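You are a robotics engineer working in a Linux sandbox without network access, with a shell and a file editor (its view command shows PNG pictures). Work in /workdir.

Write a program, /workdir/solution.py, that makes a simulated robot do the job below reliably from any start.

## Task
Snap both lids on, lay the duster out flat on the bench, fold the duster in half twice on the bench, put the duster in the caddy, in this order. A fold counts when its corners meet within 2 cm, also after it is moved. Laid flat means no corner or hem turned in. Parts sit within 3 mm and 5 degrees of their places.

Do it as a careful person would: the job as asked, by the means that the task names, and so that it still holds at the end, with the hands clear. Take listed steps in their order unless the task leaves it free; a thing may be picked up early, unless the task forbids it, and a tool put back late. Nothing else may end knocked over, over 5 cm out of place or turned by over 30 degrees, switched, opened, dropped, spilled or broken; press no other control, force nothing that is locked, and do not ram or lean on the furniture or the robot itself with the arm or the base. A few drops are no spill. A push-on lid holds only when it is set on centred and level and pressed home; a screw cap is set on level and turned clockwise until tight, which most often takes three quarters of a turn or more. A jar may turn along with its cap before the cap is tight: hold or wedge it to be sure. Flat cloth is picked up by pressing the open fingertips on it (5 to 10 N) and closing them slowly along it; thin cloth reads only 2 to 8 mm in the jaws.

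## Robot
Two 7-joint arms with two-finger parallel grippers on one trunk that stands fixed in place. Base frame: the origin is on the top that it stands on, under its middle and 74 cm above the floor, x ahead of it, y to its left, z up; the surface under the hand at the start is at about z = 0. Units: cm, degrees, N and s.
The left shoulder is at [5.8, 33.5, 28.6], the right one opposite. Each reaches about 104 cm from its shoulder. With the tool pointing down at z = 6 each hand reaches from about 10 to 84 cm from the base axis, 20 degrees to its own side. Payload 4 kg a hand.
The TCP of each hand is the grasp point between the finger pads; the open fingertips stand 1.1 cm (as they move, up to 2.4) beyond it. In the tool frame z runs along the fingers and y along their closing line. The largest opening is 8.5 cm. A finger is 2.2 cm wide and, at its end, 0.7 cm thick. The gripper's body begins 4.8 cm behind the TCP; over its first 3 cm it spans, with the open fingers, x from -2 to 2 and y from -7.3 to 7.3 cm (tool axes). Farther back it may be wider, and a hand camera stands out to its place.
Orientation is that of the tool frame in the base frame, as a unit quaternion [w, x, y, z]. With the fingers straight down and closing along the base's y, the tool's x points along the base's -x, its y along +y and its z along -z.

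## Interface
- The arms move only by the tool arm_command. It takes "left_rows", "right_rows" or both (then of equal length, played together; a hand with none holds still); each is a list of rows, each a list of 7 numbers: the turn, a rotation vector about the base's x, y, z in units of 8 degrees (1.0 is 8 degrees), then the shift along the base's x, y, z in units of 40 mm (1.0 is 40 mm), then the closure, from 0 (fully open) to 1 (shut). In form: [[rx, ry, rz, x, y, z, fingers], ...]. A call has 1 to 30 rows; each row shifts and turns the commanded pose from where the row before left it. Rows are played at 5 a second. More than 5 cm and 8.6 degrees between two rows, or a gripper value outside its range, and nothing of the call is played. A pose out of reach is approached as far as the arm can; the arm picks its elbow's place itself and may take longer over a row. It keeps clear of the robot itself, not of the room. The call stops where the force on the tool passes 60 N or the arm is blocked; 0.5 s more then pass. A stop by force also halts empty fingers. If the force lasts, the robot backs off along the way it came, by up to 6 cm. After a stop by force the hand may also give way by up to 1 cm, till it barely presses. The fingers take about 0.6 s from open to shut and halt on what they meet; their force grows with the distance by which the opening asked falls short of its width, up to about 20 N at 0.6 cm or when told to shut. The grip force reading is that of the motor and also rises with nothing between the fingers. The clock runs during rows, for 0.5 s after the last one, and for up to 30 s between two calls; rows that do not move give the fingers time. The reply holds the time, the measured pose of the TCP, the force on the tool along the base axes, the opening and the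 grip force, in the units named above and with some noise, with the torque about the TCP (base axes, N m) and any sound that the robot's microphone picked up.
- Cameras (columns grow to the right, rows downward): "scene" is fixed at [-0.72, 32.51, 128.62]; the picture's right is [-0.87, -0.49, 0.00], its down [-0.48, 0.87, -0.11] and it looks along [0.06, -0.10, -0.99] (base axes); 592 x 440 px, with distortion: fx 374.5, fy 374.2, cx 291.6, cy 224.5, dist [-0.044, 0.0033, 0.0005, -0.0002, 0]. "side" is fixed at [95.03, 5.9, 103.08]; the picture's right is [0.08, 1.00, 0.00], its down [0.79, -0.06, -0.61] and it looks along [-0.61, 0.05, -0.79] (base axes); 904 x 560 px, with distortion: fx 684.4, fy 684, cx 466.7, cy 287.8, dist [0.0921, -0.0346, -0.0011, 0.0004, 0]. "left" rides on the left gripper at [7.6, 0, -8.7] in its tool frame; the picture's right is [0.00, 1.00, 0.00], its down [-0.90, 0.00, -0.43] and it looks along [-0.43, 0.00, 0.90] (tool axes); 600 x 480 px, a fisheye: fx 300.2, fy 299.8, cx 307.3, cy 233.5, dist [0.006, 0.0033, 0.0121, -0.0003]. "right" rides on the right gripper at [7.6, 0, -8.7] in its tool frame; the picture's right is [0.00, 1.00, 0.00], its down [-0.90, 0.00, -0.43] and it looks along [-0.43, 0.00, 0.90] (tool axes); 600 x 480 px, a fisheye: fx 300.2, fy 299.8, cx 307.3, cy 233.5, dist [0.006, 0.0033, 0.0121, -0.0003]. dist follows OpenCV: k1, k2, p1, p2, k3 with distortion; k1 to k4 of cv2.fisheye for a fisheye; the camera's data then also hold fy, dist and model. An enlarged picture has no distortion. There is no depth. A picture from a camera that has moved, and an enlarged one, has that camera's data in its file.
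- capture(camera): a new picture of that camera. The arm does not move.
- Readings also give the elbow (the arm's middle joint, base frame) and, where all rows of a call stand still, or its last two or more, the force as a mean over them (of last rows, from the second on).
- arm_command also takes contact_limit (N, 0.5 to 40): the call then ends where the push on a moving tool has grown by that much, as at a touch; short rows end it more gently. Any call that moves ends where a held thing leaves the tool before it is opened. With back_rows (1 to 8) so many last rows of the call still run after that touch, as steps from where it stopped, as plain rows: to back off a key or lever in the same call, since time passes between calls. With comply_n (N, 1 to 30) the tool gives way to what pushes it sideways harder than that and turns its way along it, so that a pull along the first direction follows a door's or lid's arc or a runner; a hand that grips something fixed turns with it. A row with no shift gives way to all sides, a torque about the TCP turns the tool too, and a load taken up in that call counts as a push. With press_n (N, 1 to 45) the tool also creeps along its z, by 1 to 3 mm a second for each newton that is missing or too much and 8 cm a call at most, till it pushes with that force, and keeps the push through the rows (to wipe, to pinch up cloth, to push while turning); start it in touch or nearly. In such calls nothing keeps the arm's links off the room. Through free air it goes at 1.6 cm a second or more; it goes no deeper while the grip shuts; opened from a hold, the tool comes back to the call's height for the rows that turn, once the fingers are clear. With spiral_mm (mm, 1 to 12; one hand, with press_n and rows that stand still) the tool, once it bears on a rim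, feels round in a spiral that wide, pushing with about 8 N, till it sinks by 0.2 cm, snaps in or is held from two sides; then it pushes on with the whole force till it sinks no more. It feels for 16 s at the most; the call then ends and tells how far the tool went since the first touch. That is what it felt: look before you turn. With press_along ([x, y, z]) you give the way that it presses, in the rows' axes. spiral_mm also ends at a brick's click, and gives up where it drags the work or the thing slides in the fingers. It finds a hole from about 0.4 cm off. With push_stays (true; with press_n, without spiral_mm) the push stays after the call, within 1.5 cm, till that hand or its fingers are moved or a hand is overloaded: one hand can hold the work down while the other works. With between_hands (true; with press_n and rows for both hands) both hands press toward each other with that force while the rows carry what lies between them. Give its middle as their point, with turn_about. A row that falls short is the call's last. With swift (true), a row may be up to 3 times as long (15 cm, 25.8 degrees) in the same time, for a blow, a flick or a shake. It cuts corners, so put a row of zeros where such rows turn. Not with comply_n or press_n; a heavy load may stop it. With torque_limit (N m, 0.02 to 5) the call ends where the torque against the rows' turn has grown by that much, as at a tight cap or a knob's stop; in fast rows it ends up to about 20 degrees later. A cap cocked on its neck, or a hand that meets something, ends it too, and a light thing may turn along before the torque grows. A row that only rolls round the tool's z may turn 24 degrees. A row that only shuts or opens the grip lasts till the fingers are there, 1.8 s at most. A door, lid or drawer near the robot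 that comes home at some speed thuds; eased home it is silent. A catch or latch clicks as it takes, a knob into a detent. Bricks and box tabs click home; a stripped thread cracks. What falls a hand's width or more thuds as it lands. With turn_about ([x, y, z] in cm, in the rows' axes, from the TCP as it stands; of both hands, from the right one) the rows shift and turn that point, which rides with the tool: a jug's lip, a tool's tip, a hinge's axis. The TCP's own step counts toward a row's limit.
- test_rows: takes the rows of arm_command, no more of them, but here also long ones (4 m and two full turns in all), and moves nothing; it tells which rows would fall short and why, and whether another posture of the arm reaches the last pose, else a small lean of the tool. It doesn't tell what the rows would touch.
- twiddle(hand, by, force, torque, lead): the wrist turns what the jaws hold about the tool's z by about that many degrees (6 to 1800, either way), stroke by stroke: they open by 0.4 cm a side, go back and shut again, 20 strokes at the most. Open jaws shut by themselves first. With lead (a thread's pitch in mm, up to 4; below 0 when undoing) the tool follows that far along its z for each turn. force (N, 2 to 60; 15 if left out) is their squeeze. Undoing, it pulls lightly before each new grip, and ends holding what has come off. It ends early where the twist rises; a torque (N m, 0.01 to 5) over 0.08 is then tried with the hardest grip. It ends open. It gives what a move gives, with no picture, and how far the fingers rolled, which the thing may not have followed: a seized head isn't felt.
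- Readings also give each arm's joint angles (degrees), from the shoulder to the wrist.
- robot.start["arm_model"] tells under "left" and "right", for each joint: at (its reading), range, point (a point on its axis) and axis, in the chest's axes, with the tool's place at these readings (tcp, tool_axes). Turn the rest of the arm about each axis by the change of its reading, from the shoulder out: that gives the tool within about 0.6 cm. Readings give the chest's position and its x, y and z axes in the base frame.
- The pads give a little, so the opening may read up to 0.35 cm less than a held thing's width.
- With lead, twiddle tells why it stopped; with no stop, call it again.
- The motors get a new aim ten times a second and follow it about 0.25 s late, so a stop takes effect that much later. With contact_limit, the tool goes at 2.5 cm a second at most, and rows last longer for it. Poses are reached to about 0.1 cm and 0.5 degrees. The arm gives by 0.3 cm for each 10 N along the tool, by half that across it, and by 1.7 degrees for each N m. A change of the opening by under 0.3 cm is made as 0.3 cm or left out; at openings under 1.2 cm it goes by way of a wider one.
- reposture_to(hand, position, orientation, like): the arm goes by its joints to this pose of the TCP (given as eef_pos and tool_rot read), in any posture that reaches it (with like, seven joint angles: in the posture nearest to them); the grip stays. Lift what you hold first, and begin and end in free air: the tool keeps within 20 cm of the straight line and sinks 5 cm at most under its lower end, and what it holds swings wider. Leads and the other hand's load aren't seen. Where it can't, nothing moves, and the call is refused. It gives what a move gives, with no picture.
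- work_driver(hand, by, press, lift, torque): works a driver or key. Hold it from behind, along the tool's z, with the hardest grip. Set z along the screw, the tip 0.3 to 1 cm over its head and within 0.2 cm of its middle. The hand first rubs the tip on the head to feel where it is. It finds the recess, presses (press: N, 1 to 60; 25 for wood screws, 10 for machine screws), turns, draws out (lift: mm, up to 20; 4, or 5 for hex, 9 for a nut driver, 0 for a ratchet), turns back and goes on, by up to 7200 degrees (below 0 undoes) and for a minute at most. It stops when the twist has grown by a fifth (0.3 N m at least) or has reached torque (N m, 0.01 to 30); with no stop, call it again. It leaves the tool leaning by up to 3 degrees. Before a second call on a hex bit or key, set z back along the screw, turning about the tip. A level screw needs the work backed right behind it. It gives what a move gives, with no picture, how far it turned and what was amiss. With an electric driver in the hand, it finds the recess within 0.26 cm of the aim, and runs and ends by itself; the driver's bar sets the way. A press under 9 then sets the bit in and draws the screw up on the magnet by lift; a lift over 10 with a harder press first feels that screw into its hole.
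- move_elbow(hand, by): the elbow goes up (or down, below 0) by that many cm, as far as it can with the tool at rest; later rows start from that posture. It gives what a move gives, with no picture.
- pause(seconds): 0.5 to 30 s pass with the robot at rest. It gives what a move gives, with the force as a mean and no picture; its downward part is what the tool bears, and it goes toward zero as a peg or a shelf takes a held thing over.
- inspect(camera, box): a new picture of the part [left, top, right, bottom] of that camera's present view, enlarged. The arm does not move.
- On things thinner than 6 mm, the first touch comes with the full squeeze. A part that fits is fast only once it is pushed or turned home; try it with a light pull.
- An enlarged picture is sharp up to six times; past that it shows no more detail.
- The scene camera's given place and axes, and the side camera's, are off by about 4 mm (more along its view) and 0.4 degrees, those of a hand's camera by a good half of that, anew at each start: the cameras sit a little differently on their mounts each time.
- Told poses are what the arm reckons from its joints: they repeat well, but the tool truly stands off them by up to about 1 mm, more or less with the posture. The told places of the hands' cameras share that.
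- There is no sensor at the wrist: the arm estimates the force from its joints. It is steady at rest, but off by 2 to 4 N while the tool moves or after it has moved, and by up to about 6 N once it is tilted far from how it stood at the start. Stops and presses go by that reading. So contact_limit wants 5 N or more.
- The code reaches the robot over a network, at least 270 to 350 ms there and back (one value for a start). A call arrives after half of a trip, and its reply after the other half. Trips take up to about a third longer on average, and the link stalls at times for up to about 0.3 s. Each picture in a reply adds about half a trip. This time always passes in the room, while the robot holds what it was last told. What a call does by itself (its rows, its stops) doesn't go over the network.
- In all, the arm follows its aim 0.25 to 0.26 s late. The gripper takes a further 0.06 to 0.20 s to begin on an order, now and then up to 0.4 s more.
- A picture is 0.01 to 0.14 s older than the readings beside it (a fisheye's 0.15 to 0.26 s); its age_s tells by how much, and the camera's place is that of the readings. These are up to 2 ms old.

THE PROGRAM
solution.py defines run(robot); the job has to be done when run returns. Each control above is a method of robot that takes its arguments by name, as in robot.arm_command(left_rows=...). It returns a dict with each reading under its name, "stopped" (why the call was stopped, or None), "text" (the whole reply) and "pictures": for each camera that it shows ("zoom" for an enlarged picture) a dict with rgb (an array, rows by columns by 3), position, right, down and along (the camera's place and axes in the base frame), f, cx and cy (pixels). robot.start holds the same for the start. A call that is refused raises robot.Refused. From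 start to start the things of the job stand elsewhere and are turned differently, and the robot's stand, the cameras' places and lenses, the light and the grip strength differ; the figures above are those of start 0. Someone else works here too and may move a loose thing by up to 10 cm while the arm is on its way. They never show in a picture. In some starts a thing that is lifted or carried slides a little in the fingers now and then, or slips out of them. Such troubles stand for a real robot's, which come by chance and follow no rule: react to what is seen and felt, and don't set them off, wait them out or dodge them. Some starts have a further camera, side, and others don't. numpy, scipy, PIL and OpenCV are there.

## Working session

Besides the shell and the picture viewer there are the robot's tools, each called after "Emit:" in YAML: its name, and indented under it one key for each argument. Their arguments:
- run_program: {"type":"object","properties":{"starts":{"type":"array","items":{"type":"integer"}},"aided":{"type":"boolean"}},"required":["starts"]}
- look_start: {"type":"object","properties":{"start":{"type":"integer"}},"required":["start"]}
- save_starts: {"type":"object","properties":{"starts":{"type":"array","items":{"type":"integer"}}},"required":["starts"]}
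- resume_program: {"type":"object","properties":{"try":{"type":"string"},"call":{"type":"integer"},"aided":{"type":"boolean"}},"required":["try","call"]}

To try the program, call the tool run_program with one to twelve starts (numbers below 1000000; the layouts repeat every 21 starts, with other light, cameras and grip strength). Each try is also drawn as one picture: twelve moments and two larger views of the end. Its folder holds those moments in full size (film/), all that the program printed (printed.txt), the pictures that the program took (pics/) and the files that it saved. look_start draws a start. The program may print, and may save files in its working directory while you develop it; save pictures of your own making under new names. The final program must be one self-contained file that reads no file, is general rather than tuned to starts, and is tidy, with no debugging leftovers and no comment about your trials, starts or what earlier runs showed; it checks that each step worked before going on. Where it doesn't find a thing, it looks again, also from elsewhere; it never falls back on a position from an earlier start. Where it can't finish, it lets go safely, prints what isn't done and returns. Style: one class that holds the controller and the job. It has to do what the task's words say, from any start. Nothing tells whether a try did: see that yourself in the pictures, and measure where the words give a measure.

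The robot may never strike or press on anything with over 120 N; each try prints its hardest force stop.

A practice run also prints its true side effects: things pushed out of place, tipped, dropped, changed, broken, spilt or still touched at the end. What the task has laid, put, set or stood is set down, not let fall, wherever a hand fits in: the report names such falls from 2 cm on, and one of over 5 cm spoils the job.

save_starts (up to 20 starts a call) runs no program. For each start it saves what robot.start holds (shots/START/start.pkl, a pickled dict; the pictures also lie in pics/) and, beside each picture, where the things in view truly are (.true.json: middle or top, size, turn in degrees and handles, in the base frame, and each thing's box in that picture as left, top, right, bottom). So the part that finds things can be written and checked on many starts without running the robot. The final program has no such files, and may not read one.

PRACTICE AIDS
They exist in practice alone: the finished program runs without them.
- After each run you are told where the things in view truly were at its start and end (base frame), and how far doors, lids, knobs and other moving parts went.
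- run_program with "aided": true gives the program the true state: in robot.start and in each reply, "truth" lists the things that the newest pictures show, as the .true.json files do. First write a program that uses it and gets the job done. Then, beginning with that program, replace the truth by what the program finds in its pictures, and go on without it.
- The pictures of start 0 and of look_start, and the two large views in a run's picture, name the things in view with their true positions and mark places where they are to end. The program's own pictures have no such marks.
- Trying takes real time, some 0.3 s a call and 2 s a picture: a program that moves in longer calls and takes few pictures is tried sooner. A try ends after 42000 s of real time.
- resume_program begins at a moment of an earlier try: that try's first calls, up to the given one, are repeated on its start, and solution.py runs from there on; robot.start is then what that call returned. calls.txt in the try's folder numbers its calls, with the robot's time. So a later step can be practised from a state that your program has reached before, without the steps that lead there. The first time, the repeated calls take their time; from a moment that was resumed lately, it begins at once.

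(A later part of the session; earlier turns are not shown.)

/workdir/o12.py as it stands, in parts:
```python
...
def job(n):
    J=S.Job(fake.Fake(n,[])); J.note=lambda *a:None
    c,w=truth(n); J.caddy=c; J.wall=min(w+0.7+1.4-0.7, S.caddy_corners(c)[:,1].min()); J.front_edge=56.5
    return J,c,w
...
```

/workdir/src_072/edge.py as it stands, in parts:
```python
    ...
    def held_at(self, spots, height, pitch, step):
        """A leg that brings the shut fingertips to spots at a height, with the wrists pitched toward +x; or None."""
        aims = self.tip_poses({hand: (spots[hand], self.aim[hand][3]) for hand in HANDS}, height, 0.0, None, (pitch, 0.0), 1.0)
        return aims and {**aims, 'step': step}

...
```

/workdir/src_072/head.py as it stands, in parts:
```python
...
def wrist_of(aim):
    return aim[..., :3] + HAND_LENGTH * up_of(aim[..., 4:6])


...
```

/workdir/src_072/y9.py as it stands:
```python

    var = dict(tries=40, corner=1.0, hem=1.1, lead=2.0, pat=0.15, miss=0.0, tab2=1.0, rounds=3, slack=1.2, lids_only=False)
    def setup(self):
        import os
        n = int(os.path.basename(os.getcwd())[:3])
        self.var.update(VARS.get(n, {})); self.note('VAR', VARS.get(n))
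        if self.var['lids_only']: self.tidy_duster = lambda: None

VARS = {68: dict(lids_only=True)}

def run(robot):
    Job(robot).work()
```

View /workdir/v/p.png

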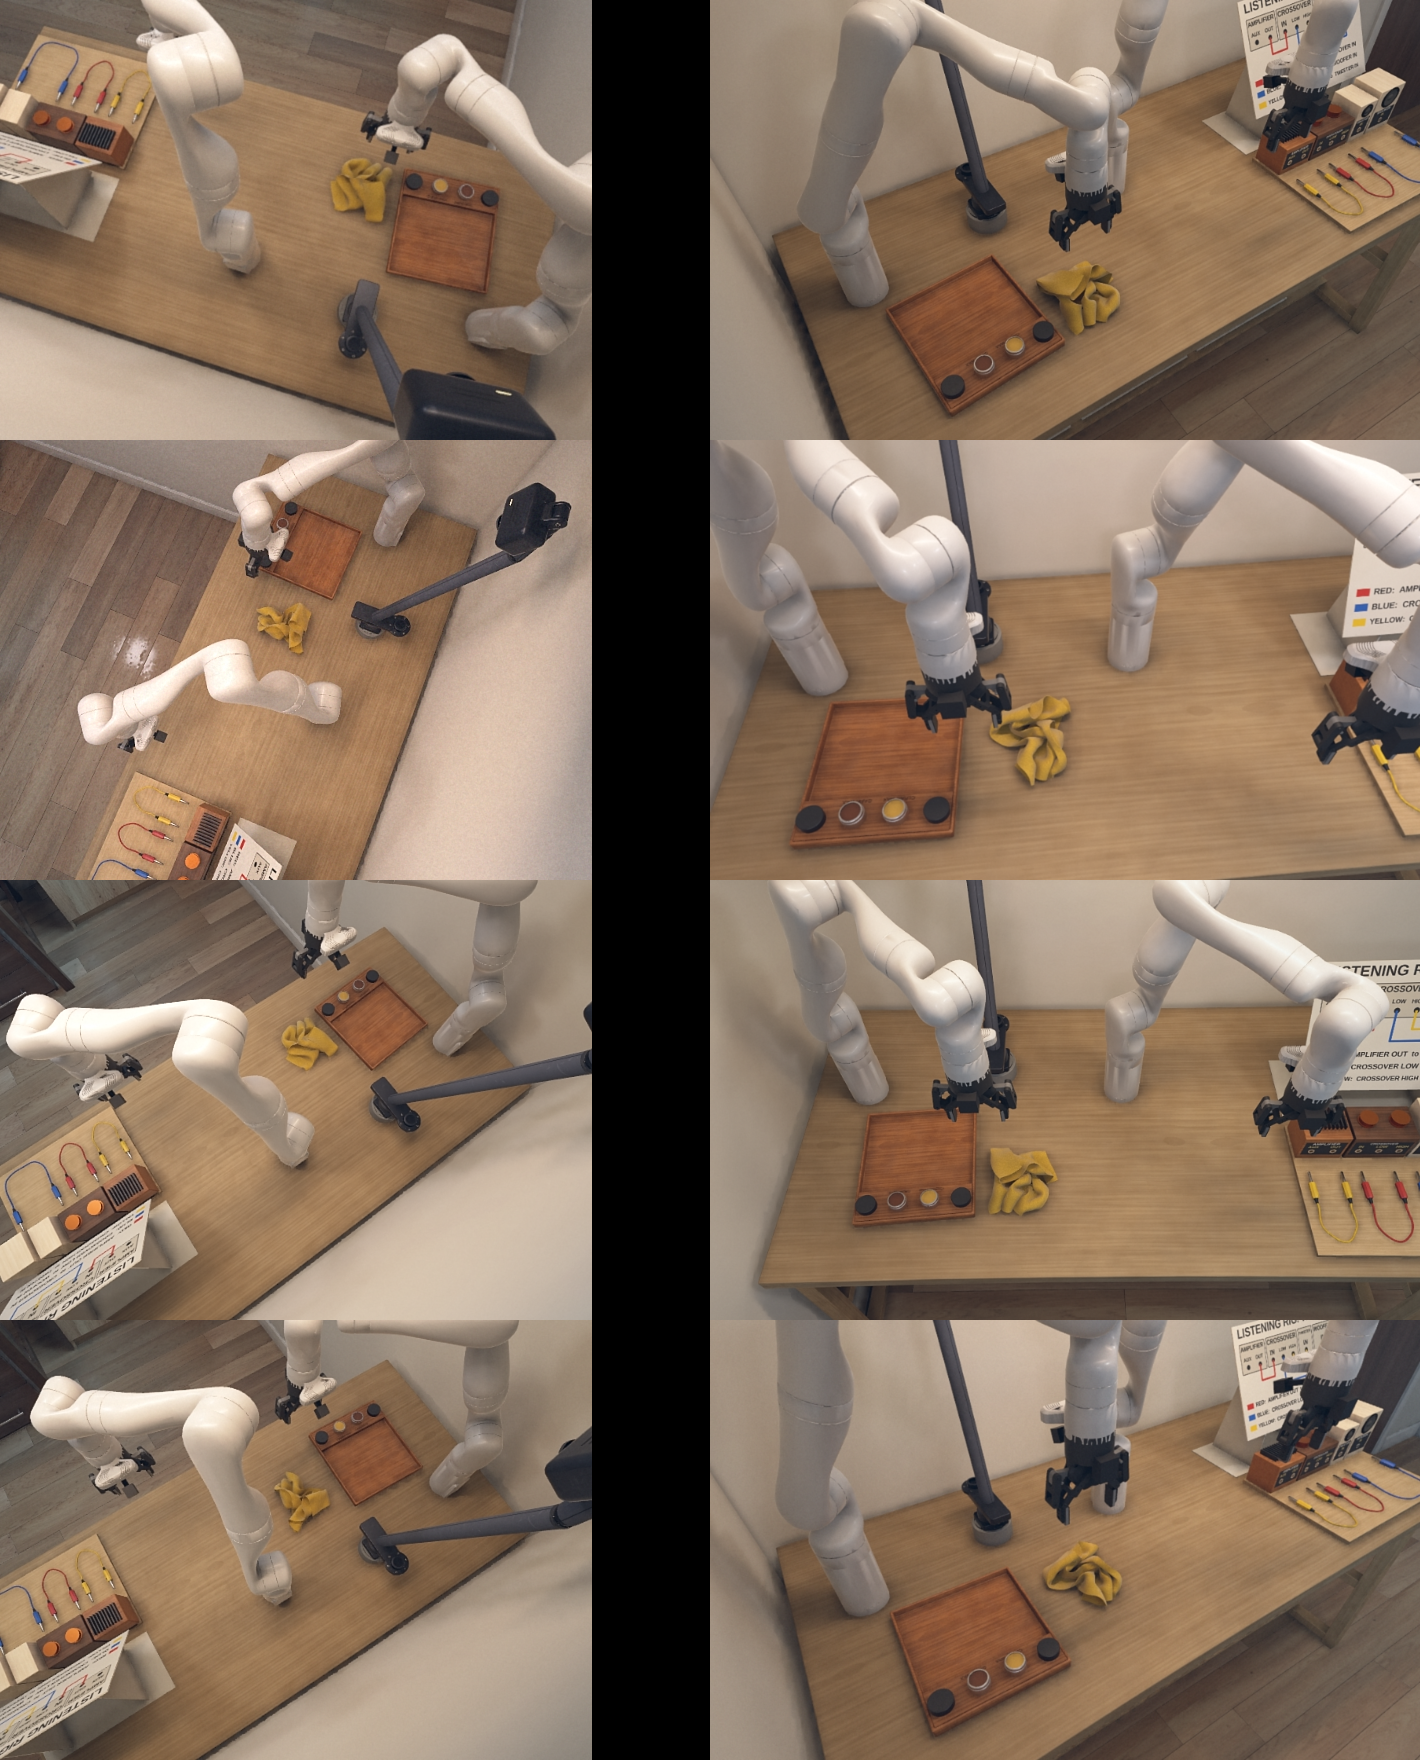

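```bash
cd /workdir; cat o12.py | head -30; ./mk.sh cloth.py lids.py edge.py top.py y9.py; cat > /tmp/w.py <<'EOF'
import sys; sys.path.insert(0,'/workdir')
import o12, numpy as np, solution as S
j = o12.job(5); j.front_edge = 56.5
for y in (-5, -2, 0, 2.3, 5, 8, 12):
    j.aim['left'][3] = -90; j.aim['right'][3] = -270
    spots = {'left': np.array([25.5, y + 27]), 'right': np.array([25.5, y])}
    a = j.held_at(spots, 0.42, -20.0, 0.6)
    w = S.wrist_of(a['right']); print(y, a['right'][4:6].round(0), w.round(1), np.hypot(*w[:2]).round(1), a['left'][4:6].round(0))
EOF
python3 /tmp/w.py; grep -h -B1 "DUSTER held" runs/072*/log.txt | grep "R \[2[3-6]" | cut -c1-200 | awk '{print $2,$4,$5,$6,$8,$15,$16,$17,$19,$25,$26,$27,$28,$29,$30,$31,$32,$33,$34}' | head -70
```

```text
import numpy as np, solution as S, pickle, sys, time
from o5t import truth
import fake
def job(n):
    J=S.Job(fake.Fake(n,[])); J.note=lambda *a:None
    c,w=truth(n); J.caddy=c; J.wall=min(w+0.7+1.4-0.7, S.caddy_corners(c)[:,1].min()); J.front_edge=56.5
    return J,c,w
if __name__=='__main__':
  for n in range(21):
    J,c,w=job(n)
    y=J.free_y(15.6); ys={'left':y+7.8-1.9,'right':y-7.8+1.9}
    tray=S.from_caddy(c,S.TRAY_MIDDLE)
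    s=f'{n:2d} caddy {c.round(0)} tray {tray.round(0)} wall {w:.0f} y {y:.0f}'
    t=time.time()
    for yaws in ((-90.0, 90.0), (90.0, 90.0), (-90.0, -90.0)):
        P=sorted(filter(None,J.stow_plans(ys,yaws)),key=lambda p:p['cost'])
        turns={}
        for p in P: turns.setdefault(round(p['turn']),round(p['cost']))
        s+=f'\n     {yaws} {len(P)} {turns}'
    print(s, round(time.time()-t,1))
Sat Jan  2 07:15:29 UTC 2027
t=769.8 L [25.5, 26.0, y-90 R [24.6, -0.7, y-270 g3.2         
t=829.2 L [26.6, 25.7, y-90 R [26.1, -0.8, y-270 g13.6         
t=244.6 L [25.7, 20.8, y-90 R [24.8, -5.7, y-270 g27.0         
t=301.0 L [26.4, 20.8, y-90 R [26.4, -6.2, y-270 g27.8         
t=345.4 L [25.6, 29.0, y-90 R [24.7, 2.4, y-270 g20.8 the right forearm leant on something, up to 7
t=400.9 L [28.0, 29.7, y-90 R [26.0, 2.8, y-270 g27.6         
t=328.7 L [25.6, 24.2, y-90 R [24.6, -2.6, y-270 g19.8         
t=1002.7 L [25.8, 28.7, y-90 R [24.9, 2.1, y-270 g28.4         
t=1062.0 L [25.8, 28.7, y-90 R [24.8, 2.1, y-270 g20.2         
t=1119.3 L [25.8, 28.6, y-90 R [24.9, 2.1, y-270 g7.0         
t=1177.3 L [25.7, 28.7, y-90 R [24.8, 2.2, y-270 g29.1         
t=1376.8 L [25.8, 28.7, y-90 R [24.8, 2.1, y-270 g28.8         
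t=1432.2 L [25.7, 28.7, y-90 R [24.9, 2.0, y-270 g28.9         
t=1489.0 L [25.8, 28.7, y-90 R [24.9, 2.2, y-270 g28.8 the right forearm leant on something, up to 16
t=1551.0 L [25.7, 28.8, y-90 R [24.8, 2.1, y-270 g8.3         
t=1746.7 L [25.8, 28.7, y-90 R [25.0, 2.2, y-270 g28.4         
t=1807.5 L [25.8, 28.7, y-90 R [24.8, 2.1, y-270 g9.1         
t=1865.0 L [25.8, 28.7, y-90 R [24.9, 2.3, y-270 g21.5         
t=324.8 L [25.8, 31.3, y-90 R [24.6, 4.9, y-270 g26.6         
t=631.9 L [25.6, 24.4, y-90 R [24.5, -2.2, y-270 g33.6         
t=692.8 L [25.5, 24.4, y-90 R [24.6, -2.2, y-270 g34.1         
t=709.4 L [25.5, 33.3, y-90 R [25.0, 6.9, y-270 g26.6 OFF1.1        
t=1052.0 L [25.9, 33.6, y-90 R [25.0, 5.8, y-270 g26.1         
t=1106.3 L [25.7, 33.5, y-90 R [24.9, 6.0, y-270 g16.9         
t=1231.7 L [28.1, 18.1, y-90 R [26.5, 6.8, y-270 g16.7         
t=252.3 L [25.7, 21.0, y-90 R [24.7, -5.7, y-270 g24.8         
t=320.6 L [25.5, 20.9, y-90 R [24.6, -5.7, y-270 g25.9         
t=376.2 L [26.3, 20.6, y-90 R [26.6, -6.2, y-270 g34.5         
t=765.8 L [25.4, 39.9, y-90 R [24.7, 12.1, y-270 g31.6         
t=824.0 L [26.3, 39.9, y-90 R [25.9, 12.3, y-270 g33.9         
t=360.1 L [25.9, 20.5, y-90 OFF0.6 R [24.6, 3.0] w0.15 g44.1 OFF0.8       
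t=416.3 L [26.0, 20.3, y-90 OFF0.8 R [24.8, 3.0] w0.15 g44.0 OFF1.1       
t=589.0 L [25.9, 20.5, y-90 OFF0.6 R [24.7, 3.0] w0.15 g43.2 OFF1.0       
t=649.2 L [26.0, 20.2, y-90 OFF0.9 R [24.6, 3.0] w0.15 g43.7 OFF1.0       
t=749.6 L [26.0, 20.3, y-90 OFF0.8 R [24.7, 3.0] w0.15 g43.8 OFF0.8       
t=803.1 L [25.8, 20.3, y-90 OFF0.7 R [24.7, 3.0] w0.15 g44.2 OFF0.9       
t=982.9 L [25.6, 21.0, y-90 R [24.6, -5.7, y-270 g4.7         
t=1039.0 L [27.7, 21.0, y-90 R [26.4, -5.9, y-270 g33.6         Traceback (most recent call last):
  File "/tmp/w.py", line 3, in <module>
    j = o12.job(5); j.front_edge = 56.5
                    ^^^^^^^^^^^^
AttributeError: 'tuple' object has no attribute 'front_edge' and no __dict__ for setting new attributes
```

```bash
cd /workdir; sed -i 's/j = o12.job(5);/j = o12.job(5)[0];/' /tmp/w.py; python3 /tmp/w.py;  grep -h -B1 "DUSTER held" runs/072_start47/log.txt | grep "R \[2[3-6]" | cut -c1-200
```

```text
-5 [-26.  -0.] [11.1 -5.  30.7] 12.2 [  1. -14.]
-2 [-26.  -4.] [11.1 -4.2 30.7] 11.9 [  1. -18.]
0 [-23.   2.] [12.7  1.1 31.4] 12.7 [  8. -12.]
2.3 [-26.  -2.] [11.1  1.2 30.7] 11.2 [  8. -16.]
5 [-26.  -4.] [11.1  2.8 30.7] 11.5 [  8. -18.]
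8 [-20.  -0.] [14.3  8.  32. ] 16.4 [ 8. 18.]
12 [-20.  -0.] [14.3 12.  32. ] 18.6 [-5. 26.]
  . t=1002.7 (2059s) L [25.8, 28.7, 3.0] y-90 l16 F[0, 0, 7] w0.2 g28.6 R [24.9, 2.1, 3.0] y-270 l23 F[2, 0, 11] w0.2 g28.4 
  . t=1062.0 (2154s) L [25.8, 28.7, 2.9] y-90 l16 F[0, -2, 1] w0.17 g29.3 R [24.8, 2.1, 2.8] y-270 l23 F[1, 1, 7] w0.2 g20.2 
  . t=1119.3 (2252s) L [25.8, 28.6, 2.9] y-90 l16 F[0, -3, 4] w0.2 g28.4 R [24.9, 2.1, 2.8] y-270 l23 F[0, 1, 5] w0.28 g7.0 
  . t=1177.3 (2346s) L [25.7, 28.7, 2.9] y-90 l16 F[-2, 1, 4] w0.2 g28.9 R [24.8, 2.2, 2.8] y-270 l23 F[-1, 0, 4] w0.17 g29.1 
  . t=1376.8 (2750s) L [25.8, 28.7, 3.0] y-90 l16 F[0, -3, 4] w0.17 g28.9 R [24.8, 2.1, 3.0] y-270 l23 F[0, 1, 7] w0.2 g28.8 
  . t=1432.2 (2838s) L [25.7, 28.7, 2.9] y-90 l16 F[0, 0, 2] w0.2 g28.7 R [24.9, 2.0, 2.8] y-270 l23 F[0, -2, 6] w0.17 g28.9 
  . t=1489.0 (2923s) L [25.8, 28.7, 3.0] y-90 l16 F[1, 0, 3] w0.2 g28.2 R [24.9, 2.2, 3.0] y-270 l23 F[0, 0, 8] w0.2 g28.8 the right forearm leant on something, up to 16 N
  . t=1551.0 (3016s) L [25.7, 28.8, 3.0] y-90 l16 F[-1, -1, 0] w0.2 g28.6 R [24.8, 2.1, 2.8] y-270 l23 F[0, 1, 5] w0.2 g8.3 
  . t=1746.7 (3383s) L [25.8, 28.7, 3.0] y-90 l16 F[2, -4, 3] w0.2 g29.4 R [25.0, 2.2, 3.1] y-270 l23 F[1, 1, 8] w0.2 g28.4 
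  . t=1807.5 (3475s) L [25.8, 28.7, 2.9] y-90 l16 F[0, -2, 0] w0.2 g29.2 R [24.8, 2.1, 2.7] y-270 l23 F[0, 1, 4] w0.2 g9.1 
  . t=1865.0 (3586s) L [25.8, 28.7, 3.0] y-90 l16 F[1, -2, 5] w0.2 g17.4 R [24.9, 2.3, 3.0] y-270 l23 F[0, 0, 8] w0.25 g21.5 
```

```bash
cd /workdir; for s in 60 50 46 44 58; do echo "== $s"; grep -E "^(GAPS|NOTE near|NOTE far|SIDES|CHECK)" runs/072_start$s/log.txt | sed 's/np.float64//g' | cut -c1-200; done
```

```text
== 60
NOTE far [[58.0, 20.8], [57.7, -7.3]]
NOTE far [[57.8, 20.8], [57.6, -7.0]]
NOTE far [[57.8, 21.0], [57.8, -7.3]]
NOTE far [[57.8, 20.8], [57.6, -7.0]]
NOTE far [[57.7, 21.0], [57.7, -7.3]]
NOTE far [[57.7, 20.7], [57.6, -7.5]]
NOTE far [[57.6, 22.9], [57.6, -7.7]]
SIDES slid [[26.1, -7.6], [57.6, -7.9], [57.7, 23.6], [26.3, 23.7]]
NOTE far [[57.6, 23.2], [57.2, -8.0]]
NOTE near [26.4 23.5] tab 1.4
NOTE near [26.1 -7.8] tab 1.1
GAPS fold1 along [ 0.3  0.4 -0.3 -0.5] across [ 15.7  15.4 -15.7 -15.4] z [0.3 1.1 0.6 0.1] top 1.3 max 0.9
SIDES [15.7 31.9 15.4 31.5]
CHECK 1 0.71
SIDES slid [[25.7, 12.0], [25.9, -4.0], [57.5, -2.9], [57.1, 12.7]]
NOTE far [[57.0, 12.4], [57.2, -3.1]]
NOTE near [25.8 11.9] tab 2.0
NOTE near [26.1 -3.7] tab 2.1
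GAPS fold2 along [ 0.6  0.3 -0.1 -0.8] across [ 0.2  0.  -0.  -0.2] z [0.3 0.7 0.8 0.9] top 1.7 max 1.6
SIDES [16.2 15.5 15.7 15.7]
CHECK 2 0.58
SIDES slid [[42.8, 11.8], [43.3, -3.8], [58.9, -3.8], [58.0, 12.3]]
GAPS hang along [ 0.   0.1 -0.  -0.1] across [ 0.9  0.1 -0.1 -0.8] z [19.5 19.9 19.9 20. ] top 20.0 max 1.8
GAPS laid along [ 0.1  0.1 -0.  -0.1] across [ 0.9  0.1 -0.1 -0.8] z [4.4 4.8 4.8 4.8] top 4.8 max 1.8
GAPS stow along [ 0.1  0.3  0.1 -0.5] across [ 1.1  0.2 -0.4 -0.8] z [1.1 1.8 1.9 2.2] top 2.6 max 2.3
CHECK stow ((0.72), np.True_, array([16.1, 14.3, 15.4, 15.2]))
== 50
NOTE far [[58.0, 26.4], [57.7, -4.3]]
NOTE far [[58.0, 27.0], [57.2, -3.7]]
SIDES slid [[25.9, -4.0], [57.4, -4.3], [57.8, 27.5], [26.2, 27.6]]
NOTE far [[57.7, 27.2], [57.2, -4.2]]
NOTE near [27.3 26.7] tab 2.3
NOTE near [26.7 -4.3] tab 1.7
GAPS fold1 along [ 0.1 -0.5  0.1  0.3] across [ 15.7  15.1 -15.6 -15.3] z [0.5 1.8 1.2 0.2] top 1.8 max 1.6
SIDES [31.1 15.8 32.  15.8]
CHECK 1 0.85
SIDES slid [[25.8, 11.8], [25.7, -3.9], [57.8, -3.3], [57.2, 12.2]]
NOTE far [[57.2, 11.5], [57.4, -3.4]]
NOTE near [26.4 11.4] tab 2.4
NOTE near [26.2 -4. ] tab 2.3
GAPS fold2 along [ 0.2  0.   0.2 -0.5] across [-0.4 -0.   0.2  0.3] z [0.4 1.1 1.2 2.2] top 2.2 max 2.1
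SIDES [15.9 15.7 16.1 15.6]
CHECK 2 0.48
SIDES slid [[42.2, -3.7], [57.7, -4.4], [58.5, 11.4], [43.3, 12.3]]
GAPS hang along [ 0.1  0.   0.  -0.1] across [-0.5 -0.1  0.3  0.3] z [18.7 18.9 19.1 19.1] top 19.1 max 0.9
GAPS laid along [ 0.1  0.1  0.  -0.1] across [-0.5 -0.1  0.3  0.3] z [3.8 3.9 4.  4. ] top 4.1 max 0.9
GAPS stow along [ 0.1 -0.1  0.1 -0. ] across [-0.5 -0.   0.2  0.4] z [0.9 1.6 1.5 2.3] top 2.4 max 1.7
CHECK stow ((0.34), np.True_, array([15.6, 15.8, 15.5, 15.9]))
== 46
NOTE far [[57.8, 25.5], [58.2, -4.5]]
SIDES slid [[26.0, -4.3], [57.4, -4.4], [57.8, 27.1], [26.4, 27.2]]
NOTE far [[57.8, 26.7], [57.6, -4.0]]
SIDES slid [[27.6, 27.3], [27.4, -4.6], [57.8, -4.4], [57.6, 26.8]]
NOTE far [[58.4, 26.7], [58.8, -4.0]]
NOTE near [28.4 27.2] tab 3.4
NOTE near [28. -4.] tab 3.1
GAPS fold1 along [-0.   0.7 -0.6 -0. ] across [ 15.8  14.8 -15.5 -15.2] z [0.1 0.6 2.1 0.6] top 2.1 max 1.6
SIDES [14.3 32.2 14.1 31.8]
CHECK 1 1.04
SIDES slid [[25.2, -3.4], [57.3, -3.3], [57.1, 11.0], [25.3, 10.9]]
NOTE far [[57.1, 10.6], [57.1, -2.2]]
NOTE near [26.1 10.5] tab 2.1
NOTE near [26.2 -3.7] tab 2.3
GAPS fold2 along [ 0.3 -0.3  0.1 -0. ] across [ 0.6 -0.1 -0.8  0.3] z [0.1 0.4 0.8 1.1] top 2.3 max 1.6
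SIDES [16.4 16.1 15.6 15.9]
CHECK 2 0.76
SIDES slid [[42.3, -4.1], [58.0, -4.5], [57.9, 11.3], [42.1, 11.7]]
GAPS hang along [ 0.  -0.1  0.1 -0. ] across [ 0.7 -0.2 -0.9  0.4] z [18.6 18.5 18.9 19.1] top 19.8 max 1.7
GAPS laid along [ 0.1 -0.   0.  -0.1] across [ 0.7 -0.1 -0.9  0.4] z [3.4 3.2 3.6 3.9] top 4.3 max 1.6
GAPS stow along [ 0.2  0.1 -0.2 -0.1] across [ 0.6 -0.1 -1.   0.5] z [0.7 1.  1.2 1.5] top 2.8 max 1.7
CHECK stow ((0.81), np.True_, array([15.6, 16.4, 15.5, 15.9]))
== 44
NOTE far [[57.7, 31.0], [57.6, 0.5]]
SIDES slid [[25.6, 0.6], [57.2, 0.4], [58.1, 31.5], [26.5, 32.0]]
NOTE far [[57.6, 31.6], [56.6, 0.6]]
NOTE near [26.4 31.9] tab 1.4
NOTE near [25.5  0.8] tab 1.0
GAPS fold1 along [ 0.2 -0.8  0.4  0.1] across [-15.4 -15.8  15.6  15.7] z [1.1 0.5 0.4 0.5] top 1.6 max 1.2
SIDES [31.6 15.5 31.6 15.1]
CHECK 1 0.39
SIDES slid [[26.2, 15.7], [26.6, 0.0], [57.8, 0.7], [57.9, 16.4]]
NOTE far [[57.7, 16.0], [57.1, 2.0]]
NOTE near [26.7 15.4] tab 2.7
NOTE near [26.6  0. ] tab 2.5
GAPS fold2 along [-0.  -0.  -0.   0.1] across [-0.2  0.8 -0.6 -0.2] z [0.7 0.7 0.4 0.5] top 1.7 max 1.4
SIDES [15.3 15.7 15.7 15.8]
CHECK 2 0.19
SIDES slid [[43.2, 15.5], [43.3, -0.3], [58.7, 0.0], [58.2, 15.7]]
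GAPS hang along [-0.1 -0.1  0.1  0. ] across [-0.1  0.7 -0.4 -0.1] z [19.2 19.3 19.  19.1] top 19.3 max 1.2
GAPS laid along [-0.1 -0.1  0.1  0. ] across [-0.1  0.7 -0.4 -0.1] z [3.9 4.  3.7 3.8] top 4.0 max 1.2
GAPS stow along [-0.  -0.1  0.   0.1] across [-0.1  0.7 -0.4 -0.2] z [1.3 1.4 1.1 1.2] top 2.2 max 1.1
CHECK stow ((0.39), np.True_, array([16. , 15.7, 15.6, 15.3]))
== 58
NOTE far [[57.6, 40.8], [57.2, 9.9]]
SIDES slid [[26.0, 10.2], [57.6, 10.0], [57.3, 41.4], [25.9, 41.3]]
NOTE far [[56.6, 40.9], [57.1, 10.1]]
NOTE near [25.5 40.9] tab 1.0
NOTE near [25.5 10.2] tab 1.0
GAPS fold1 along [-1.3  1.3  0.8 -0.9] across [ 15.6 -15.  -15.7  15.2] z [0.2 1.1 0.4 0.1] top 1.2 max 1.1
SIDES [31.4 15.6 31.9 16.2]
CHECK 1 0.74
SIDES slid [[25.6, 10.7], [57.8, 10.8], [57.8, 26.6], [26.3, 26.4]]
NOTE far [[57.7, 25.9], [57.4, 10.9]]
NOTE near [26.4 26.5] tab 2.4
NOTE near [26. 11.] tab 2.0
GAPS fold2 along [ 0.2  0.1 -0.1 -0.3] across [ 0.2 -0.1  0.1 -0.1] z [0.3 0.9 1.2 0.1] top 2.3 max 1.1
SIDES [15.7 15.9 15.2 15.5]
CHECK 2 0.32
SIDES slid [[42.3, 26.1], [43.2, 10.1], [58.5, 10.9], [57.8, 26.6]]
GAPS hang along [ 0.  -0.1 -0.3  0.4] across [ 0.2  0.1  0.1 -0.4] z [19.6 19.9 19.9 19.4] top 19.9 max 1.0
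GAPS laid along [ 0. -0. -0.  0.] across [ 0.1  0.1  0.2 -0.4] z [4.6 4.9 4.9 4.1] top 4.9 max 1.0
GAPS stow along [ 0.2  0.3  0.2 -0.7] across [ 0.2  0.2 -0.  -0.3] z [0.7 1.3 1.6 0.7] top 3.0 max 1.3
CHECK stow ((1.2), np.True_, array([13.4, 15.5, 16.2, 16.5]))
```

```bash
cd /workdir; cat > fs.py <<'EOF'
import sys, glob, re, ast, numpy as np
for d in sorted(sum((glob.glob(f'runs/{r}_start*') for r in sys.argv[1:]), [])):
    L = open(d + '/log.txt').read().split('\n'); slid = None; far = None; nears = []; own = lambda l: np.array(ast.literal_eval(re.search(r'own (\[\[.*?\]\])', l)[1]))
    last = None; shut = None
    for l in L:
        if l.startswith('DUSTER'):
            last = own(l)
            if l.startswith('DUSTER slid'): slid = last
            if l.startswith('DUSTER held'): held = last
            if l.startswith('DUSTER shut'): shut = last
            if l.startswith('DUSTER top'): top = last
        if l.startswith('NOTE far'): far = np.array(ast.literal_eval(l[9:])); nears = []
        if l.startswith('NOTE near'): nears.append([float(v) for v in re.findall(r'-?\d+\.?\d*', l)])
        if l.startswith('GAPS fold'):
            o = np.argsort(slid[:, 0]); n, f = o[:2], o[2:]
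            c = last
            if l.startswith('GAPS fold1'):
                n = n[np.argsort(-slid[n, 1])]; f = f[np.argsort(-slid[f, 1])]
                s = ' '.join(f'[{(c[b]-c[a])[0]:+.1f} {(c[b]-c[a])[1]*sg:+.1f} {(c[b]-c[a])[2]:+.1f}]' for a, b, sg in zip(n, f, (1, -1)))
            else:
                m = c[f].mean(0) - c[n].mean(0); sg = np.sign(slid[n, 1].mean() - np.mean([x[1] for x in nears]))
                k = 0 if sg > 0 else 1
                s = f'off [{m[0]:+.1f} {m[1]*sg:+.1f} {m[2]:+.1f}] near-pair {np.abs(c[n[0]]-c[n[1]]).round(1)} far-pair {np.abs(c[f[0]]-c[f[1]]).round(1)} before {np.abs(slid[f[0]]-slid[f[1]]).round(1)} side {k} nearerr {np.round(np.array(nears[k][:2]) - top[n].mean(0)[:2], 1)} farx {slid[f,0].mean():.1f}'
            print(d[5:], l[5:10], s, 'tabs', [x[2] for x in nears], 'raw', [round(31.2 - 56.25 + x[0], 1) for x in nears], 'max', l.split()[-1])
EOF
python3 fs.py 069 072 | sort -k2,2 -s
```

```text
069_start21 fold1 [+0.0 +0.3 +0.4] [+0.3 -0.2 +1.2] tabs [1.8, 1.0] raw [1.6, 0.9] max 1.3
069_start21 fold1 [-0.4 +0.1 +0.2] [+0.5 -0.4 +0.2] tabs [1.5, 1.2] raw [1.3, 1.1] max 0.7
069_start21 fold1 [-0.2 +0.2 +0.6] [-0.2 -0.7 +1.2] tabs [1.5, 1.2] raw [1.3, 1.1] max 1.4
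069_start22 fold1 [-0.4 -1.1 +0.9] [+0.5 +0.1 +0.9] tabs [1.0, 1.8] raw [0.4, 1.8] max 1.5
069_start22 fold1 [+0.6 -0.1 +1.3] [+0.4 +0.2 +0.5] tabs [1.0, 1.8] raw [-0.1, 1.8] max 1.4
069_start25 fold1 [+0.1 +0.1 +0.3] [+0.6 +0.4 +0.1] tabs [1.1, 1.5] raw [1.1, 1.6] max 0.7
069_start26 fold1 [+0.8 -0.2 +1.1] [-0.2 +0.2 +0.4] tabs [1.0, 1.0] raw [-0.2, 0.4] max 1.4
069_start27 fold1 [-0.2 +0.0 +0.4] [+0.5 +0.2 +0.2] tabs [1.0, 1.4] raw [0.6, 1.3] max 0.6
069_start29 fold1 [-0.2 +0.4 +0.2] [-0.2 +0.1 +0.2] tabs [1.0, 1.0] raw [0.8, 0.3] max 0.5
069_start32 fold1 [-0.3 +0.0 +0.1] [-0.9 -0.2 +0.1] tabs [1.8, 1.2] raw [1.6, 1.1] max 0.9
069_start34 fold1 [+0.1 -0.1 +0.2] [-0.2 +0.2 +0.2] tabs [1.0, 1.5] raw [0.9, 1.6] max 0.3
069_start35 fold1 [+0.1 -0.2 +0.8] [-0.2 +0.2 +0.2] tabs [1.1, 1.7] raw [1.1, 1.6] max 0.8
069_start36 fold1 [+0.4 -0.3 +1.1] [-0.2 -0.1 +0.1] tabs [1.0, 1.7] raw [0.8, 1.6] max 1.2
069_start36 fold1 [-0.1 +0.0 +0.7] [-0.1 -0.2 +0.6] tabs [1.0, 1.0] raw [0.6, 0.8] max 0.7
069_start36 fold1 [-0.5 +0.2 +0.3] [+0.0 +0.1 +0.7] tabs [1.0, 1.0] raw [0.8, 0.8] max 0.7
069_start38 fold1 [+0.0 +0.1 +0.2] [-0.2 -0.0 +0.4] tabs [1.0, 1.0] raw [-0.1, 0.8] max 0.4
069_start41 fold1 [-0.5 -0.1 +0.3] [-0.6 -0.3 +0.2] tabs [2.0, 1.2] raw [1.9, 1.1] max 0.7
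072_start42 fold1 [+0.0 +0.0 +0.2] [-0.3 +0.1 +0.3] tabs [1.0, 1.0] raw [0.4, 0.9] max 0.4
072_start43 fold1 [+0.4 +0.4 +0.0] [+0.4 -0.2 +0.7] tabs [1.0, 1.0] raw [0.6, 1.1] max 0.8
072_start44 fold1 [-1.0 -0.4 +0.6] [+0.3 +0.1 +0.1] tabs [1.4, 1.0] raw [1.3, 0.4] max 1.2
072_start46 fold1 [+0.6 +0.3 +1.5] [-0.7 -1.0 +0.5] tabs [3.4, 3.1] raw [3.3, 2.9] max 1.6
072_start48 fold1 [+0.4 +0.2 +0.3] [-0.2 +0.2 +0.1] tabs [1.0, 1.5] raw [0.4, 1.6] max 0.5
072_start50 fold1 [+0.2 +0.3 +1.0] [+0.6 -0.6 +1.3] tabs [2.3, 1.7] raw [2.2, 1.6] max 1.6
072_start52 fold1 [-0.2 +0.0 +0.2] [-0.7 -0.2 +0.5] tabs [1.0, 1.5] raw [0.4, 1.6] max 0.9
072_start56 fold1 [+0.2 +0.1 +0.9] [-0.4 -0.0 +0.3] tabs [1.1, 1.7] raw [1.1, 1.6] max 0.9
072_start57 fold1 [+0.0 +0.2 +0.1] [+0.0 +0.2 +0.2] tabs [1.0, 1.3] raw [0.3, 1.1] max 0.3
072_start58 fold1 [-0.4 -0.7 +0.7] [+0.4 +0.4 +0.1] tabs [1.0, 1.0] raw [0.4, 0.4] max 1.1
072_start60 fold1 [-0.2 +0.3 +0.5] [-0.1 -0.3 +0.8] tabs [1.4, 1.1] raw [1.3, 1.1] max 0.9
069_start21 fold2 off [+0.4 +0.2 +0.7] near-pair [0.2 0.1 0.6] far-pair [0.9 0.4 0.3] before [0.3 0.1 0.4] side 0 nearerr [-0.6  0. ] farx 56.6 tabs [2.0, 2.0] raw [0.1, 0.8] max 1.4
069_start21 fold2 off [-0.1 +0.2 +0.9] near-pair [0.2 0.5 0.2] far-pair [0.4 0.2 0.2] before [0.  0.4 0.1] side 0 nearerr [-0.6  0. ] farx 57.3 tabs [2.0, 2.3] raw [0.8, 1.1] max 1.1
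069_start21 fold2 off [+0.2 +0.4 +0.8] near-pair [0.5 0.3 0.5] far-pair [1.  0.1 0.6] before [0.2 0.1 0.8] side 0 nearerr [-0.8 -0.1] farx 57.0 tabs [2.0, 2.0] raw [-0.1, 0.8] max 1.7
069_start22 fold2 off [+0.8 +0.5 +0.6] near-pair [0.3 0.4 0. ] far-pair [0.2 0.1 0.2] before [1.1 0.4 0.9] side 0 nearerr [-0.6  0.2] farx 57.0 tabs [2.0, 2.0] raw [0.4, 0.9] max 1.4
069_start22 fold2 off [-0.3 -0.3 +0.4] near-pair [0.1 0.2 0.3] far-pair [0.3 0.3 0.4] before [0.1 0.6 1.3] side 0 nearerr [-0.7 -0.2] farx 57.2 tabs [2.0, 2.0] raw [0.3, 0.6] max 0.8
069_start25 fold2 off [-0.1 +0.0 +0.4] near-pair [0.  0.3 0.2] far-pair [0.4 0.3 0.1] before [0.  0.1 0.3] side 0 nearerr [-0.3 -0.3] farx 57.3 tabs [2.1, 2.2] raw [1.1, 1.1] max 0.6
069_start27 fold2 off [+0.3 +0.2 +0.3] near-pair [0.1 0.3 0.2] far-pair [0.2 0.  0.2] before [0.  0.1 0.5] side 0 nearerr [-0.1 -0.2] farx 57.8 tabs [2.8, 2.8] raw [1.8, 1.8] max 0.7
069_start29 fold2 off [-0.1 +0.0 +0.4] near-pair [0.  0.2 0.2] far-pair [0.7 0.  0.3] before [0.4 0.2 0.2] side 0 nearerr [-0.5 -0.3] farx 57.2 tabs [2.0, 2.0] raw [0.1, 0.4] max 0.8
069_start32 fold2 off [-0.2 -0.4 +0.7] near-pair [0.3 0.7 0.1] far-pair [0.4 0.4 0.6] before [0.1 0.3 0.1] side 0 nearerr [0.2 0.1] farx 57.3 tabs [2.5, 2.0] raw [1.3, 0.8] max 1.5
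069_start34 fold2 off [+0.7 -0.2 +0.9] near-pair [0.2 0.2 0.2] far-pair [0.4 0.3 0. ] before [0.2 0.1 0.2] side 0 nearerr [ 0.2 -0.1] farx 57.5 tabs [2.5, 2.1] raw [1.6, 1.1] max 1.3
069_start35 fold2 off [+0.3 +0.0 +0.3] near-pair [0.1 0.2 0.2] far-pair [0.2 0.1 0.2] before [0.1 0.2 0.9] side 0 nearerr [-0. -0.] farx 57.5 tabs [2.5, 2.5] raw [1.6, 1.6] max 0.6
069_start36 fold2 off [+0.0 +0.0 +0.4] near-pair [0.  0.3 0.1] far-pair [0.2 0.3 0.6] before [0.2 0.3 1.1] side 0 nearerr [-0.1  0. ] farx 57.7 tabs [2.5, 2.4] raw [1.6, 1.3] max 0.9
069_start36 fold2 off [+0.8 +0.2 +0.8] near-pair [0.2 0.1 0.4] far-pair [0.5 0.2 1.1] before [0.2 0.1 1. ] side 0 nearerr [0.1 0. ] farx 57.6 tabs [2.7, 2.8] raw [1.6, 1.8] max 2.0
069_start36 fold2 off [+0.3 -0.5 +0.5] near-pair [0.1 0.1 0.5] far-pair [0.6 0.2 0.3] before [0.2 0.5 0.4] side 0 nearerr [-0.1  0. ] farx 58.0 tabs [2.8, 2.8] raw [1.8, 1.8] max 1.2
069_start38 fold2 off [+0.0 -0.2 +0.6] near-pair [0.  0.1 0.4] far-pair [0.3 0.3 0. ] before [0.  0.  0.2] side 0 nearerr [-0.6  0. ] farx 57.0 tabs [2.0, 2.0] raw [-0.2, 0.1] max 0.9
069_start41 fold2 off [-0.1 -0.7 +0.9] near-pair [0.4 0.4 0.1] far-pair [0.1 0.8 1. ] before [0.1 0.5 0.6] side 0 nearerr [-0.1 -0.3] farx 57.5 tabs [2.7, 2.4] raw [1.6, 1.3] max 1.9
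072_start42 fold2 off [-0.4 +0.0 +0.2] near-pair [0.  0.2 0.2] far-pair [0.4 0.  0.1] before [0.1 0.3 0.1] side 0 nearerr [-0.4 -0.2] farx 57.2 tabs [2.0, 2.0] raw [0.4, 0.8] max 0.7
072_start43 fold2 off [+0.4 -0.1 +0.2] near-pair [0.2 0.2 0.4] far-pair [0.5 0.4 0.1] before [0.4 0.5 0.1] side 0 nearerr [0.  0.2] farx 57.5 tabs [2.3, 2.5] raw [1.3, 1.6] max 0.9
072_start44 fold2 off [+0.1 -0.7 +0.2] near-pair [0.1 0.4 0.1] far-pair [0. 1. 0.] before [0.2 0.9 0.5] side 0 nearerr [ 0.1 -0.2] farx 57.6 tabs [2.7, 2.5] raw [1.6, 1.6] max 1.4
072_start46 fold2 off [-0.0 +0.5 +0.7] near-pair [0.6 0.7 0.3] far-pair [0.1 1.1 0.3] before [0.3 0.5 1.5] side 0 nearerr [-0.4  0.1] farx 56.9 tabs [2.1, 2.3] raw [1.1, 1.1] max 1.6
072_start48 fold2 off [+0.0 -0.2 +0.5] near-pair [0.  0.  0.2] far-pair [0.6 0.6 0.3] before [0.2 0.5 0.3] side 0 nearerr [-0.1 -0.2] farx 57.6 tabs [2.4, 2.4] raw [1.3, 1.3] max 0.9
072_start50 fold2 off [+0.2 -0.5 +1.0] near-pair [0.2 0.4 0.7] far-pair [0.7 0.1 1. ] before [0.3 0.2 0.9] side 0 nearerr [-0.1  0.2] farx 57.2 tabs [2.4, 2.3] raw [1.3, 1.1] max 2.1
072_start52 fold2 off [-0.1 +0.1 +0.6] near-pair [0.3 0.7 0. ] far-pair [0.9 0.2 0. ] before [0.  0.1 0.2] side 0 nearerr [-0.2 -0.1] farx 57.2 tabs [2.0, 2.0] raw [0.8, 0.3] max 1.0
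072_start56 fold2 off [+0.1 -0.1 +0.3] near-pair [0.1 0.4 0.1] far-pair [0.5 0.1 0.3] before [0.2 0.2 1.1] side 0 nearerr [-0.1 -0.2] farx 57.5 tabs [2.2, 2.1] raw [1.1, 1.1] max 0.7
072_start57 fold2 off [+0.2 -0.1 +0.4] near-pair [0.2 0.  0.2] far-pair [0.5 0.3 0.1] before [0.2 0.2 0.1] side 0 nearerr [-0.4  0.1] farx 56.9 tabs [2.0, 2.0] raw [0.1, 0.6] max 0.6
072_start58 fold2 off [-0.0 +0.0 +0.9] near-pair [0.5 0.3 0.2] far-pair [0.2 0.2 0.3] before [0.6 0.5 0.7] side 0 nearerr [-0.6 -0.2] farx 57.5 tabs [2.4, 2.0] raw [1.3, 0.9] max 1.1
072_start60 fold2 off [+0.9 +0.2 +0.4] near-pair [0.3 0.2 0.4] far-pair [0.7 0.2 0.1] before [0.6 0.4 0.4] side 0 nearerr [0.2 0. ] farx 56.6 tabs [2.0, 2.1] raw [0.8, 1.1] max 1.6
```

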